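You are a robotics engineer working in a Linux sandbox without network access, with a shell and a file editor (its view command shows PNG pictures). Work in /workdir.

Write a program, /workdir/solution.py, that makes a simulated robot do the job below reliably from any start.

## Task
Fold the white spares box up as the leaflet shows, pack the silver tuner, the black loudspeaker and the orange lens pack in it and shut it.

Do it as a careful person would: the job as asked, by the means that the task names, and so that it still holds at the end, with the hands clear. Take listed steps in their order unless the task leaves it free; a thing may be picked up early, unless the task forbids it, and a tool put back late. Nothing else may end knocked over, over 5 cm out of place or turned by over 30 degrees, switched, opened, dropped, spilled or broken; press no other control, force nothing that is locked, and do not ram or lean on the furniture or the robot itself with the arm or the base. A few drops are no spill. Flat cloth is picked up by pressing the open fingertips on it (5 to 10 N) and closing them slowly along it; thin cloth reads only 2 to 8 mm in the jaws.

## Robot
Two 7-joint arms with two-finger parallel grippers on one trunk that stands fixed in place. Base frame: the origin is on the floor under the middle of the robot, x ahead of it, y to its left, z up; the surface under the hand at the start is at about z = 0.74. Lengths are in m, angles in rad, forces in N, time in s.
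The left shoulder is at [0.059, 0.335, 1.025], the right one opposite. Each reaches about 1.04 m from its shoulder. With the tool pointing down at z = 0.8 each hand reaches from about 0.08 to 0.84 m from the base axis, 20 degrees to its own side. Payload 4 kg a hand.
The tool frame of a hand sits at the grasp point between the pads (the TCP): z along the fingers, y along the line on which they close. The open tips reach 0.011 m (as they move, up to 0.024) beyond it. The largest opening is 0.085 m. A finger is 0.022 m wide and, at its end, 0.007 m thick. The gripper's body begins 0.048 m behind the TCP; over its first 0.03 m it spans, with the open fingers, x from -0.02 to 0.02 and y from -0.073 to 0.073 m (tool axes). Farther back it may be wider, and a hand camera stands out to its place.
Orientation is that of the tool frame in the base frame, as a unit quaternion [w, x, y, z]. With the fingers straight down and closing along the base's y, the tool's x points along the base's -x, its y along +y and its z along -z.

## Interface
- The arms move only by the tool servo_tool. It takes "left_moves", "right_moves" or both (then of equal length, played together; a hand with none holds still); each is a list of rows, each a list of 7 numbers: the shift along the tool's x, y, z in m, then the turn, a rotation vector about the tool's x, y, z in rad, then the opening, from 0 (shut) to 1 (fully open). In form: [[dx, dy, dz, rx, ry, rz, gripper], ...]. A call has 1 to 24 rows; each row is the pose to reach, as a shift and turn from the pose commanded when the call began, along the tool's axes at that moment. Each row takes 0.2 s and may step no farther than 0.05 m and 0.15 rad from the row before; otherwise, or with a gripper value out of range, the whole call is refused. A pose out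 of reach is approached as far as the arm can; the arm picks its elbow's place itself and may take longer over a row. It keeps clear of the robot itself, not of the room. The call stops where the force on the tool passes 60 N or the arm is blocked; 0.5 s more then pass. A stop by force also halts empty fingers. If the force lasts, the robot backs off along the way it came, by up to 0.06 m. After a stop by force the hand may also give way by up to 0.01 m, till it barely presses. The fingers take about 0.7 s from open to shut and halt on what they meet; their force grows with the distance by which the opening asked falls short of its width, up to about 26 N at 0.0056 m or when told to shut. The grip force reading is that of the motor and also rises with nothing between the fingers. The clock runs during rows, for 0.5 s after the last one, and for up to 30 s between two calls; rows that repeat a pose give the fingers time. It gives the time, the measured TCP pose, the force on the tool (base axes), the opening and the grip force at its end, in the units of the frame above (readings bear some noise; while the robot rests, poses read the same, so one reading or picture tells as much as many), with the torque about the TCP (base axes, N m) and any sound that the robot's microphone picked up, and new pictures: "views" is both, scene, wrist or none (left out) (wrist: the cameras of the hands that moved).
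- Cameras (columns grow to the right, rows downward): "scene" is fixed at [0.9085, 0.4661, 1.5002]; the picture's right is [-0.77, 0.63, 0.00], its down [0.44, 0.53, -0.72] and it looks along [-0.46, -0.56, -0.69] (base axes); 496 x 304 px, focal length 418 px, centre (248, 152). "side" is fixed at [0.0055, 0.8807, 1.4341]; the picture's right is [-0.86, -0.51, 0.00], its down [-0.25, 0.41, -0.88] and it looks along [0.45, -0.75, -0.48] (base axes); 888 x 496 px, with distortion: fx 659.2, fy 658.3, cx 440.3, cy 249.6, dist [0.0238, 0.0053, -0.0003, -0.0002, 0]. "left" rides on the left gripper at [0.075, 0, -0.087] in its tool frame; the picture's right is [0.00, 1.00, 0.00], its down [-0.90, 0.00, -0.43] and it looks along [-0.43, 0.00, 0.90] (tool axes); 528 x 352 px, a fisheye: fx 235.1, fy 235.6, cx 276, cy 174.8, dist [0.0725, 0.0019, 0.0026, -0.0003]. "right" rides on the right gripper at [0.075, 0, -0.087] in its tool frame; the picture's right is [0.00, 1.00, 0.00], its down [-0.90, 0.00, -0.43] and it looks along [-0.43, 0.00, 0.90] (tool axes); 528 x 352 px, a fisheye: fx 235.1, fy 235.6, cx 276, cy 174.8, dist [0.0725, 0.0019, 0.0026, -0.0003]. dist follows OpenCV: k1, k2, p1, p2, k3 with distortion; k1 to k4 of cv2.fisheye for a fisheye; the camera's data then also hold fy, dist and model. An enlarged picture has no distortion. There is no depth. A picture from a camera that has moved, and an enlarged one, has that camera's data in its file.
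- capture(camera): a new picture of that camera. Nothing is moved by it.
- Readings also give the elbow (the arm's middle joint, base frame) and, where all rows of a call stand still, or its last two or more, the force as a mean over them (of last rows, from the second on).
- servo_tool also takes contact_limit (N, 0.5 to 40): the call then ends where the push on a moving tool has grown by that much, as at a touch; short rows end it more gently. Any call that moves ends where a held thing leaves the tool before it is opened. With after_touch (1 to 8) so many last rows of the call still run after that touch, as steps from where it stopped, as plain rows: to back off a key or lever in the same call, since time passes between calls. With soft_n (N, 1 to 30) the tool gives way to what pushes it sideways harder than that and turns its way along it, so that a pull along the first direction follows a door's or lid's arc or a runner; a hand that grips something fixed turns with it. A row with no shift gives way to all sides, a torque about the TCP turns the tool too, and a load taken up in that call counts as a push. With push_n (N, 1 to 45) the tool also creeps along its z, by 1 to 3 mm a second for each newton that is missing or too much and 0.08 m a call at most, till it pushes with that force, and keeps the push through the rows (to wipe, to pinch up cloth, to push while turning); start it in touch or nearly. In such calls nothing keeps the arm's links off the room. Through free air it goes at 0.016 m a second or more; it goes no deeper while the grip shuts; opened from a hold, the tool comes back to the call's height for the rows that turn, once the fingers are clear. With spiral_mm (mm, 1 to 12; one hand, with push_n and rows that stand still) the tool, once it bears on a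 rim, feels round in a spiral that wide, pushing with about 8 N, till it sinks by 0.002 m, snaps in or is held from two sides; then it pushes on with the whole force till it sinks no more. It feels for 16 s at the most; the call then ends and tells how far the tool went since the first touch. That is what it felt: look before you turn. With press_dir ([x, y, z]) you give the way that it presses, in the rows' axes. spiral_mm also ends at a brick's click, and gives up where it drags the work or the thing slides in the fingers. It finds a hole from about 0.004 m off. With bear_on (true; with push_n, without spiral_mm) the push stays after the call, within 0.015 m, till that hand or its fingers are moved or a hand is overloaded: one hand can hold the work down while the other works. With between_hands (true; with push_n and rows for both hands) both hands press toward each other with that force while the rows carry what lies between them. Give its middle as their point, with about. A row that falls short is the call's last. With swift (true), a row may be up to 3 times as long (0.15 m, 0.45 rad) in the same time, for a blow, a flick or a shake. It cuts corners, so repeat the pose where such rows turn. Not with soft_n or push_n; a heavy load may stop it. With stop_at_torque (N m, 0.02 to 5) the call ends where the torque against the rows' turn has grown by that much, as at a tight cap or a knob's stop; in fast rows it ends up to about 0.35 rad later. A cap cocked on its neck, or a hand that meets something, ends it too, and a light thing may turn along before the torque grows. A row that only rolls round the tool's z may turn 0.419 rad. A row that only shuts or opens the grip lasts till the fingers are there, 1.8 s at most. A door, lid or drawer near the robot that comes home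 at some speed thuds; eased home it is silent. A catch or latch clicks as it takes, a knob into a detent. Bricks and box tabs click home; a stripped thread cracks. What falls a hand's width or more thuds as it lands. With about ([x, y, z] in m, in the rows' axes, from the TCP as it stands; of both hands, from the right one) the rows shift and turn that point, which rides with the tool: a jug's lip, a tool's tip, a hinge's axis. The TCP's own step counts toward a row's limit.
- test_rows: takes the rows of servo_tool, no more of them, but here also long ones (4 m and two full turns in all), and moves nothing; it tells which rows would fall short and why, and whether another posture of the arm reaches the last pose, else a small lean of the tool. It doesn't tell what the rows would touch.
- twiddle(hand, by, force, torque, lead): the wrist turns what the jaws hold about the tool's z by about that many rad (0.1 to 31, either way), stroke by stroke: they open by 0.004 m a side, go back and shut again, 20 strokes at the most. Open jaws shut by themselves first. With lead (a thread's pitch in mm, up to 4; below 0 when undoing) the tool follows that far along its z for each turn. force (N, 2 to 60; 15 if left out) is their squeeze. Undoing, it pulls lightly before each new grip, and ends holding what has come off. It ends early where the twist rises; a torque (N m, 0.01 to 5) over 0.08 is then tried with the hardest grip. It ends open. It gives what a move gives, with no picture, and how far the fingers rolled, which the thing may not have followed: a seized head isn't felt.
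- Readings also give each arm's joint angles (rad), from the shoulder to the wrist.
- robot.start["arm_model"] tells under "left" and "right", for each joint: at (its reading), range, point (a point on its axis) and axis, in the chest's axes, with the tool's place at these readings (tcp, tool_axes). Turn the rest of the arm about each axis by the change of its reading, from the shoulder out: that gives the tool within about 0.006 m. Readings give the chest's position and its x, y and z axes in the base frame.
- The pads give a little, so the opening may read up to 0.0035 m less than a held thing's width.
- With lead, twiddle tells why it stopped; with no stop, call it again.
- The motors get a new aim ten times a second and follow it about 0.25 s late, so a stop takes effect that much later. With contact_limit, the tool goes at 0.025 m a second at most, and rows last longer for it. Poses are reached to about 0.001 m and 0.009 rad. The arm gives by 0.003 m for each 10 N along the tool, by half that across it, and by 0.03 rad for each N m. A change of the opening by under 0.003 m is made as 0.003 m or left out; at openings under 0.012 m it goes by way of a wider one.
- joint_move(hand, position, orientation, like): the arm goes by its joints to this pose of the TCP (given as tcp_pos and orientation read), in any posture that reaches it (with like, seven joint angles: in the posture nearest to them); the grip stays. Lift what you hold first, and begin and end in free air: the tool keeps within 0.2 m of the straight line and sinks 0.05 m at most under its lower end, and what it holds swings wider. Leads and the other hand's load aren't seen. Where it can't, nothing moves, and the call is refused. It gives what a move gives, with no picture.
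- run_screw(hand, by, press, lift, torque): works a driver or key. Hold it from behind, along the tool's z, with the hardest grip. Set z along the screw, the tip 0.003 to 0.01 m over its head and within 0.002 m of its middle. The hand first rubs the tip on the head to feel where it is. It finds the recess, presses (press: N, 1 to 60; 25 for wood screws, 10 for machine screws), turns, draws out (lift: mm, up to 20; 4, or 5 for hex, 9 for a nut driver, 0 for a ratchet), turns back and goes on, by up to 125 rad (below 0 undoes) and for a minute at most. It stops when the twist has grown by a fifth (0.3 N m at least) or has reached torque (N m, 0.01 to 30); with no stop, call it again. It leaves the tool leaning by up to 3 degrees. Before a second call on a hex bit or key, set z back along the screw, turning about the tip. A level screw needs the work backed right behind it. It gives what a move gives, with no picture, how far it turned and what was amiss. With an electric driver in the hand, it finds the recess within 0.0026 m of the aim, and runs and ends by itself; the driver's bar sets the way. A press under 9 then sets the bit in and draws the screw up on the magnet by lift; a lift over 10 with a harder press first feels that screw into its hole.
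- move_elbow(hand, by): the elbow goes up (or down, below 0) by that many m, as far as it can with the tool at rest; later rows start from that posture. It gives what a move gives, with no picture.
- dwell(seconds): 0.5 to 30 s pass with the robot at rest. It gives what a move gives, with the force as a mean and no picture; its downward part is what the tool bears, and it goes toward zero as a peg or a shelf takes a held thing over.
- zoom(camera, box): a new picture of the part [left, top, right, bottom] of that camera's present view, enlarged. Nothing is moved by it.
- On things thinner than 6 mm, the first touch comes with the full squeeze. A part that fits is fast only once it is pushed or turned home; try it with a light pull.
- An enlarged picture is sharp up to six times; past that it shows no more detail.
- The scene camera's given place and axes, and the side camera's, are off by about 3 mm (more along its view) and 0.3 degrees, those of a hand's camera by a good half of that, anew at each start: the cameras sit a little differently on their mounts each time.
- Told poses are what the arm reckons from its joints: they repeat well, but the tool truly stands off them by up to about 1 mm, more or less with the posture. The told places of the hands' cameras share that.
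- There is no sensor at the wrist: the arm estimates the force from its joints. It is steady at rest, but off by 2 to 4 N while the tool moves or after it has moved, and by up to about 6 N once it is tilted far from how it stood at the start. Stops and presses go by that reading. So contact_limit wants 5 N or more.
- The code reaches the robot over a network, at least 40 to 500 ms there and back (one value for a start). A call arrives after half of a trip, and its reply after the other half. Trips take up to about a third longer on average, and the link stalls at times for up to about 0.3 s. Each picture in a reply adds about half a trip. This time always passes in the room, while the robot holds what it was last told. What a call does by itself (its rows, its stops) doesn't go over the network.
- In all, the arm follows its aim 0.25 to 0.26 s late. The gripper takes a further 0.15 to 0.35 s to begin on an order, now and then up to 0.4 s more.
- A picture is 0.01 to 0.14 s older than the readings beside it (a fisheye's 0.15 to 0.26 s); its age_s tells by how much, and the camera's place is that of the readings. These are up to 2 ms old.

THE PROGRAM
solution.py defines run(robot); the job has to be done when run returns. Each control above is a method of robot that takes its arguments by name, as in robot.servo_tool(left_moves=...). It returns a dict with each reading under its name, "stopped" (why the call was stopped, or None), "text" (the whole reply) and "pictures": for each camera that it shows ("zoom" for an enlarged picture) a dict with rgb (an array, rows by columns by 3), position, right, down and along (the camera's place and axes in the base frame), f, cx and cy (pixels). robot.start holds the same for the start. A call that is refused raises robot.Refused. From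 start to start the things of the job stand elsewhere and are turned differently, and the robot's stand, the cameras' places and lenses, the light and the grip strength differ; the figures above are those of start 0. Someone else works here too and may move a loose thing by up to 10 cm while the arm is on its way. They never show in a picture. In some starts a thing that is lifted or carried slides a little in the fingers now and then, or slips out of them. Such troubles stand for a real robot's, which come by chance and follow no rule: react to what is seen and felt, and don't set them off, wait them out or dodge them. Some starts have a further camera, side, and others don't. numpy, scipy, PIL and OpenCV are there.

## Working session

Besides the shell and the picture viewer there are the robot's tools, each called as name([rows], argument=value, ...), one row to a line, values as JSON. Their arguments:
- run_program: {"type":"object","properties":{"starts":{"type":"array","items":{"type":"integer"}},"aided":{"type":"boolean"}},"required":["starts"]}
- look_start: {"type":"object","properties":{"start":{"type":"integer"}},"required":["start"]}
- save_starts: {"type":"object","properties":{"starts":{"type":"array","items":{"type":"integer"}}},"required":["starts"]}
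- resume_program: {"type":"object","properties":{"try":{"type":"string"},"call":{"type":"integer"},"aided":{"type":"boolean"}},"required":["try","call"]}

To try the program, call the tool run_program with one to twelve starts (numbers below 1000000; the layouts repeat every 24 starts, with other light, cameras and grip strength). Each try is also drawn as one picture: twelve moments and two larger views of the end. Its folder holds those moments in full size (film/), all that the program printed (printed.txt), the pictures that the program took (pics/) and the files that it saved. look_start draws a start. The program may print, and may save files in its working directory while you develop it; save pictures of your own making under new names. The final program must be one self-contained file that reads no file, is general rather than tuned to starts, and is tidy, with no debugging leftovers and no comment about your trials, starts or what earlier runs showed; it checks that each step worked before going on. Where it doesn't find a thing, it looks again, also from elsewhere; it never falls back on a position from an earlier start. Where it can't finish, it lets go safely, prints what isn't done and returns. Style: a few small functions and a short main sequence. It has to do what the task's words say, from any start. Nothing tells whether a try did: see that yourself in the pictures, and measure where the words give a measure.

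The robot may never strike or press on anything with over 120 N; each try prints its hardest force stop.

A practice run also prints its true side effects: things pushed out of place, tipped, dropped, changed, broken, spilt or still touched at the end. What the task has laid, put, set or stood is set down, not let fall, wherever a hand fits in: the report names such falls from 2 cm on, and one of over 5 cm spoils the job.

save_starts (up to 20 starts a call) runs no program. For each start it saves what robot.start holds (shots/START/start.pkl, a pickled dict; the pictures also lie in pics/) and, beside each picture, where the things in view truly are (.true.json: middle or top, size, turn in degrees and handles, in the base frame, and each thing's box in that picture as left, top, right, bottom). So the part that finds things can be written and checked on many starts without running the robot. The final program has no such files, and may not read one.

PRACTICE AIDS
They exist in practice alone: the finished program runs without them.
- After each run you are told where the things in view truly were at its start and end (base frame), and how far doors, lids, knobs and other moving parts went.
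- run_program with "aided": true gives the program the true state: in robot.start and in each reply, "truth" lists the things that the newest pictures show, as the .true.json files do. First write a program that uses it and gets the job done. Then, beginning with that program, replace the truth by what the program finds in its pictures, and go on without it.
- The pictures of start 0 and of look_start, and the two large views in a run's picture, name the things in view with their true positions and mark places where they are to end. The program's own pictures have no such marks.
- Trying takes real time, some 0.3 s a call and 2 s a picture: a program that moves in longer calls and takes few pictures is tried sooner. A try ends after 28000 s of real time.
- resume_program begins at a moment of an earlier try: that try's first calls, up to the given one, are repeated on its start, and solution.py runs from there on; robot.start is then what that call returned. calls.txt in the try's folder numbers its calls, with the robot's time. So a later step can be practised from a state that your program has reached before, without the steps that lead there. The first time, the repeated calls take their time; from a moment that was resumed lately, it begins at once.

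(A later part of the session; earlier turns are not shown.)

```bash
cd /workdir && md5sum solution.py solution_144.py && wc -l solution.py && python3 -m py_compile solution.py && echo compiled && grep -nE "open\(|truth|pickle|imwrite|\.save\(" solution.py | head
```

```text
8f4a24232311dfc9615a831e00152890  solution.py
8f4a24232311dfc9615a831e00152890  solution_144.py
1281 solution.py
compiled
```

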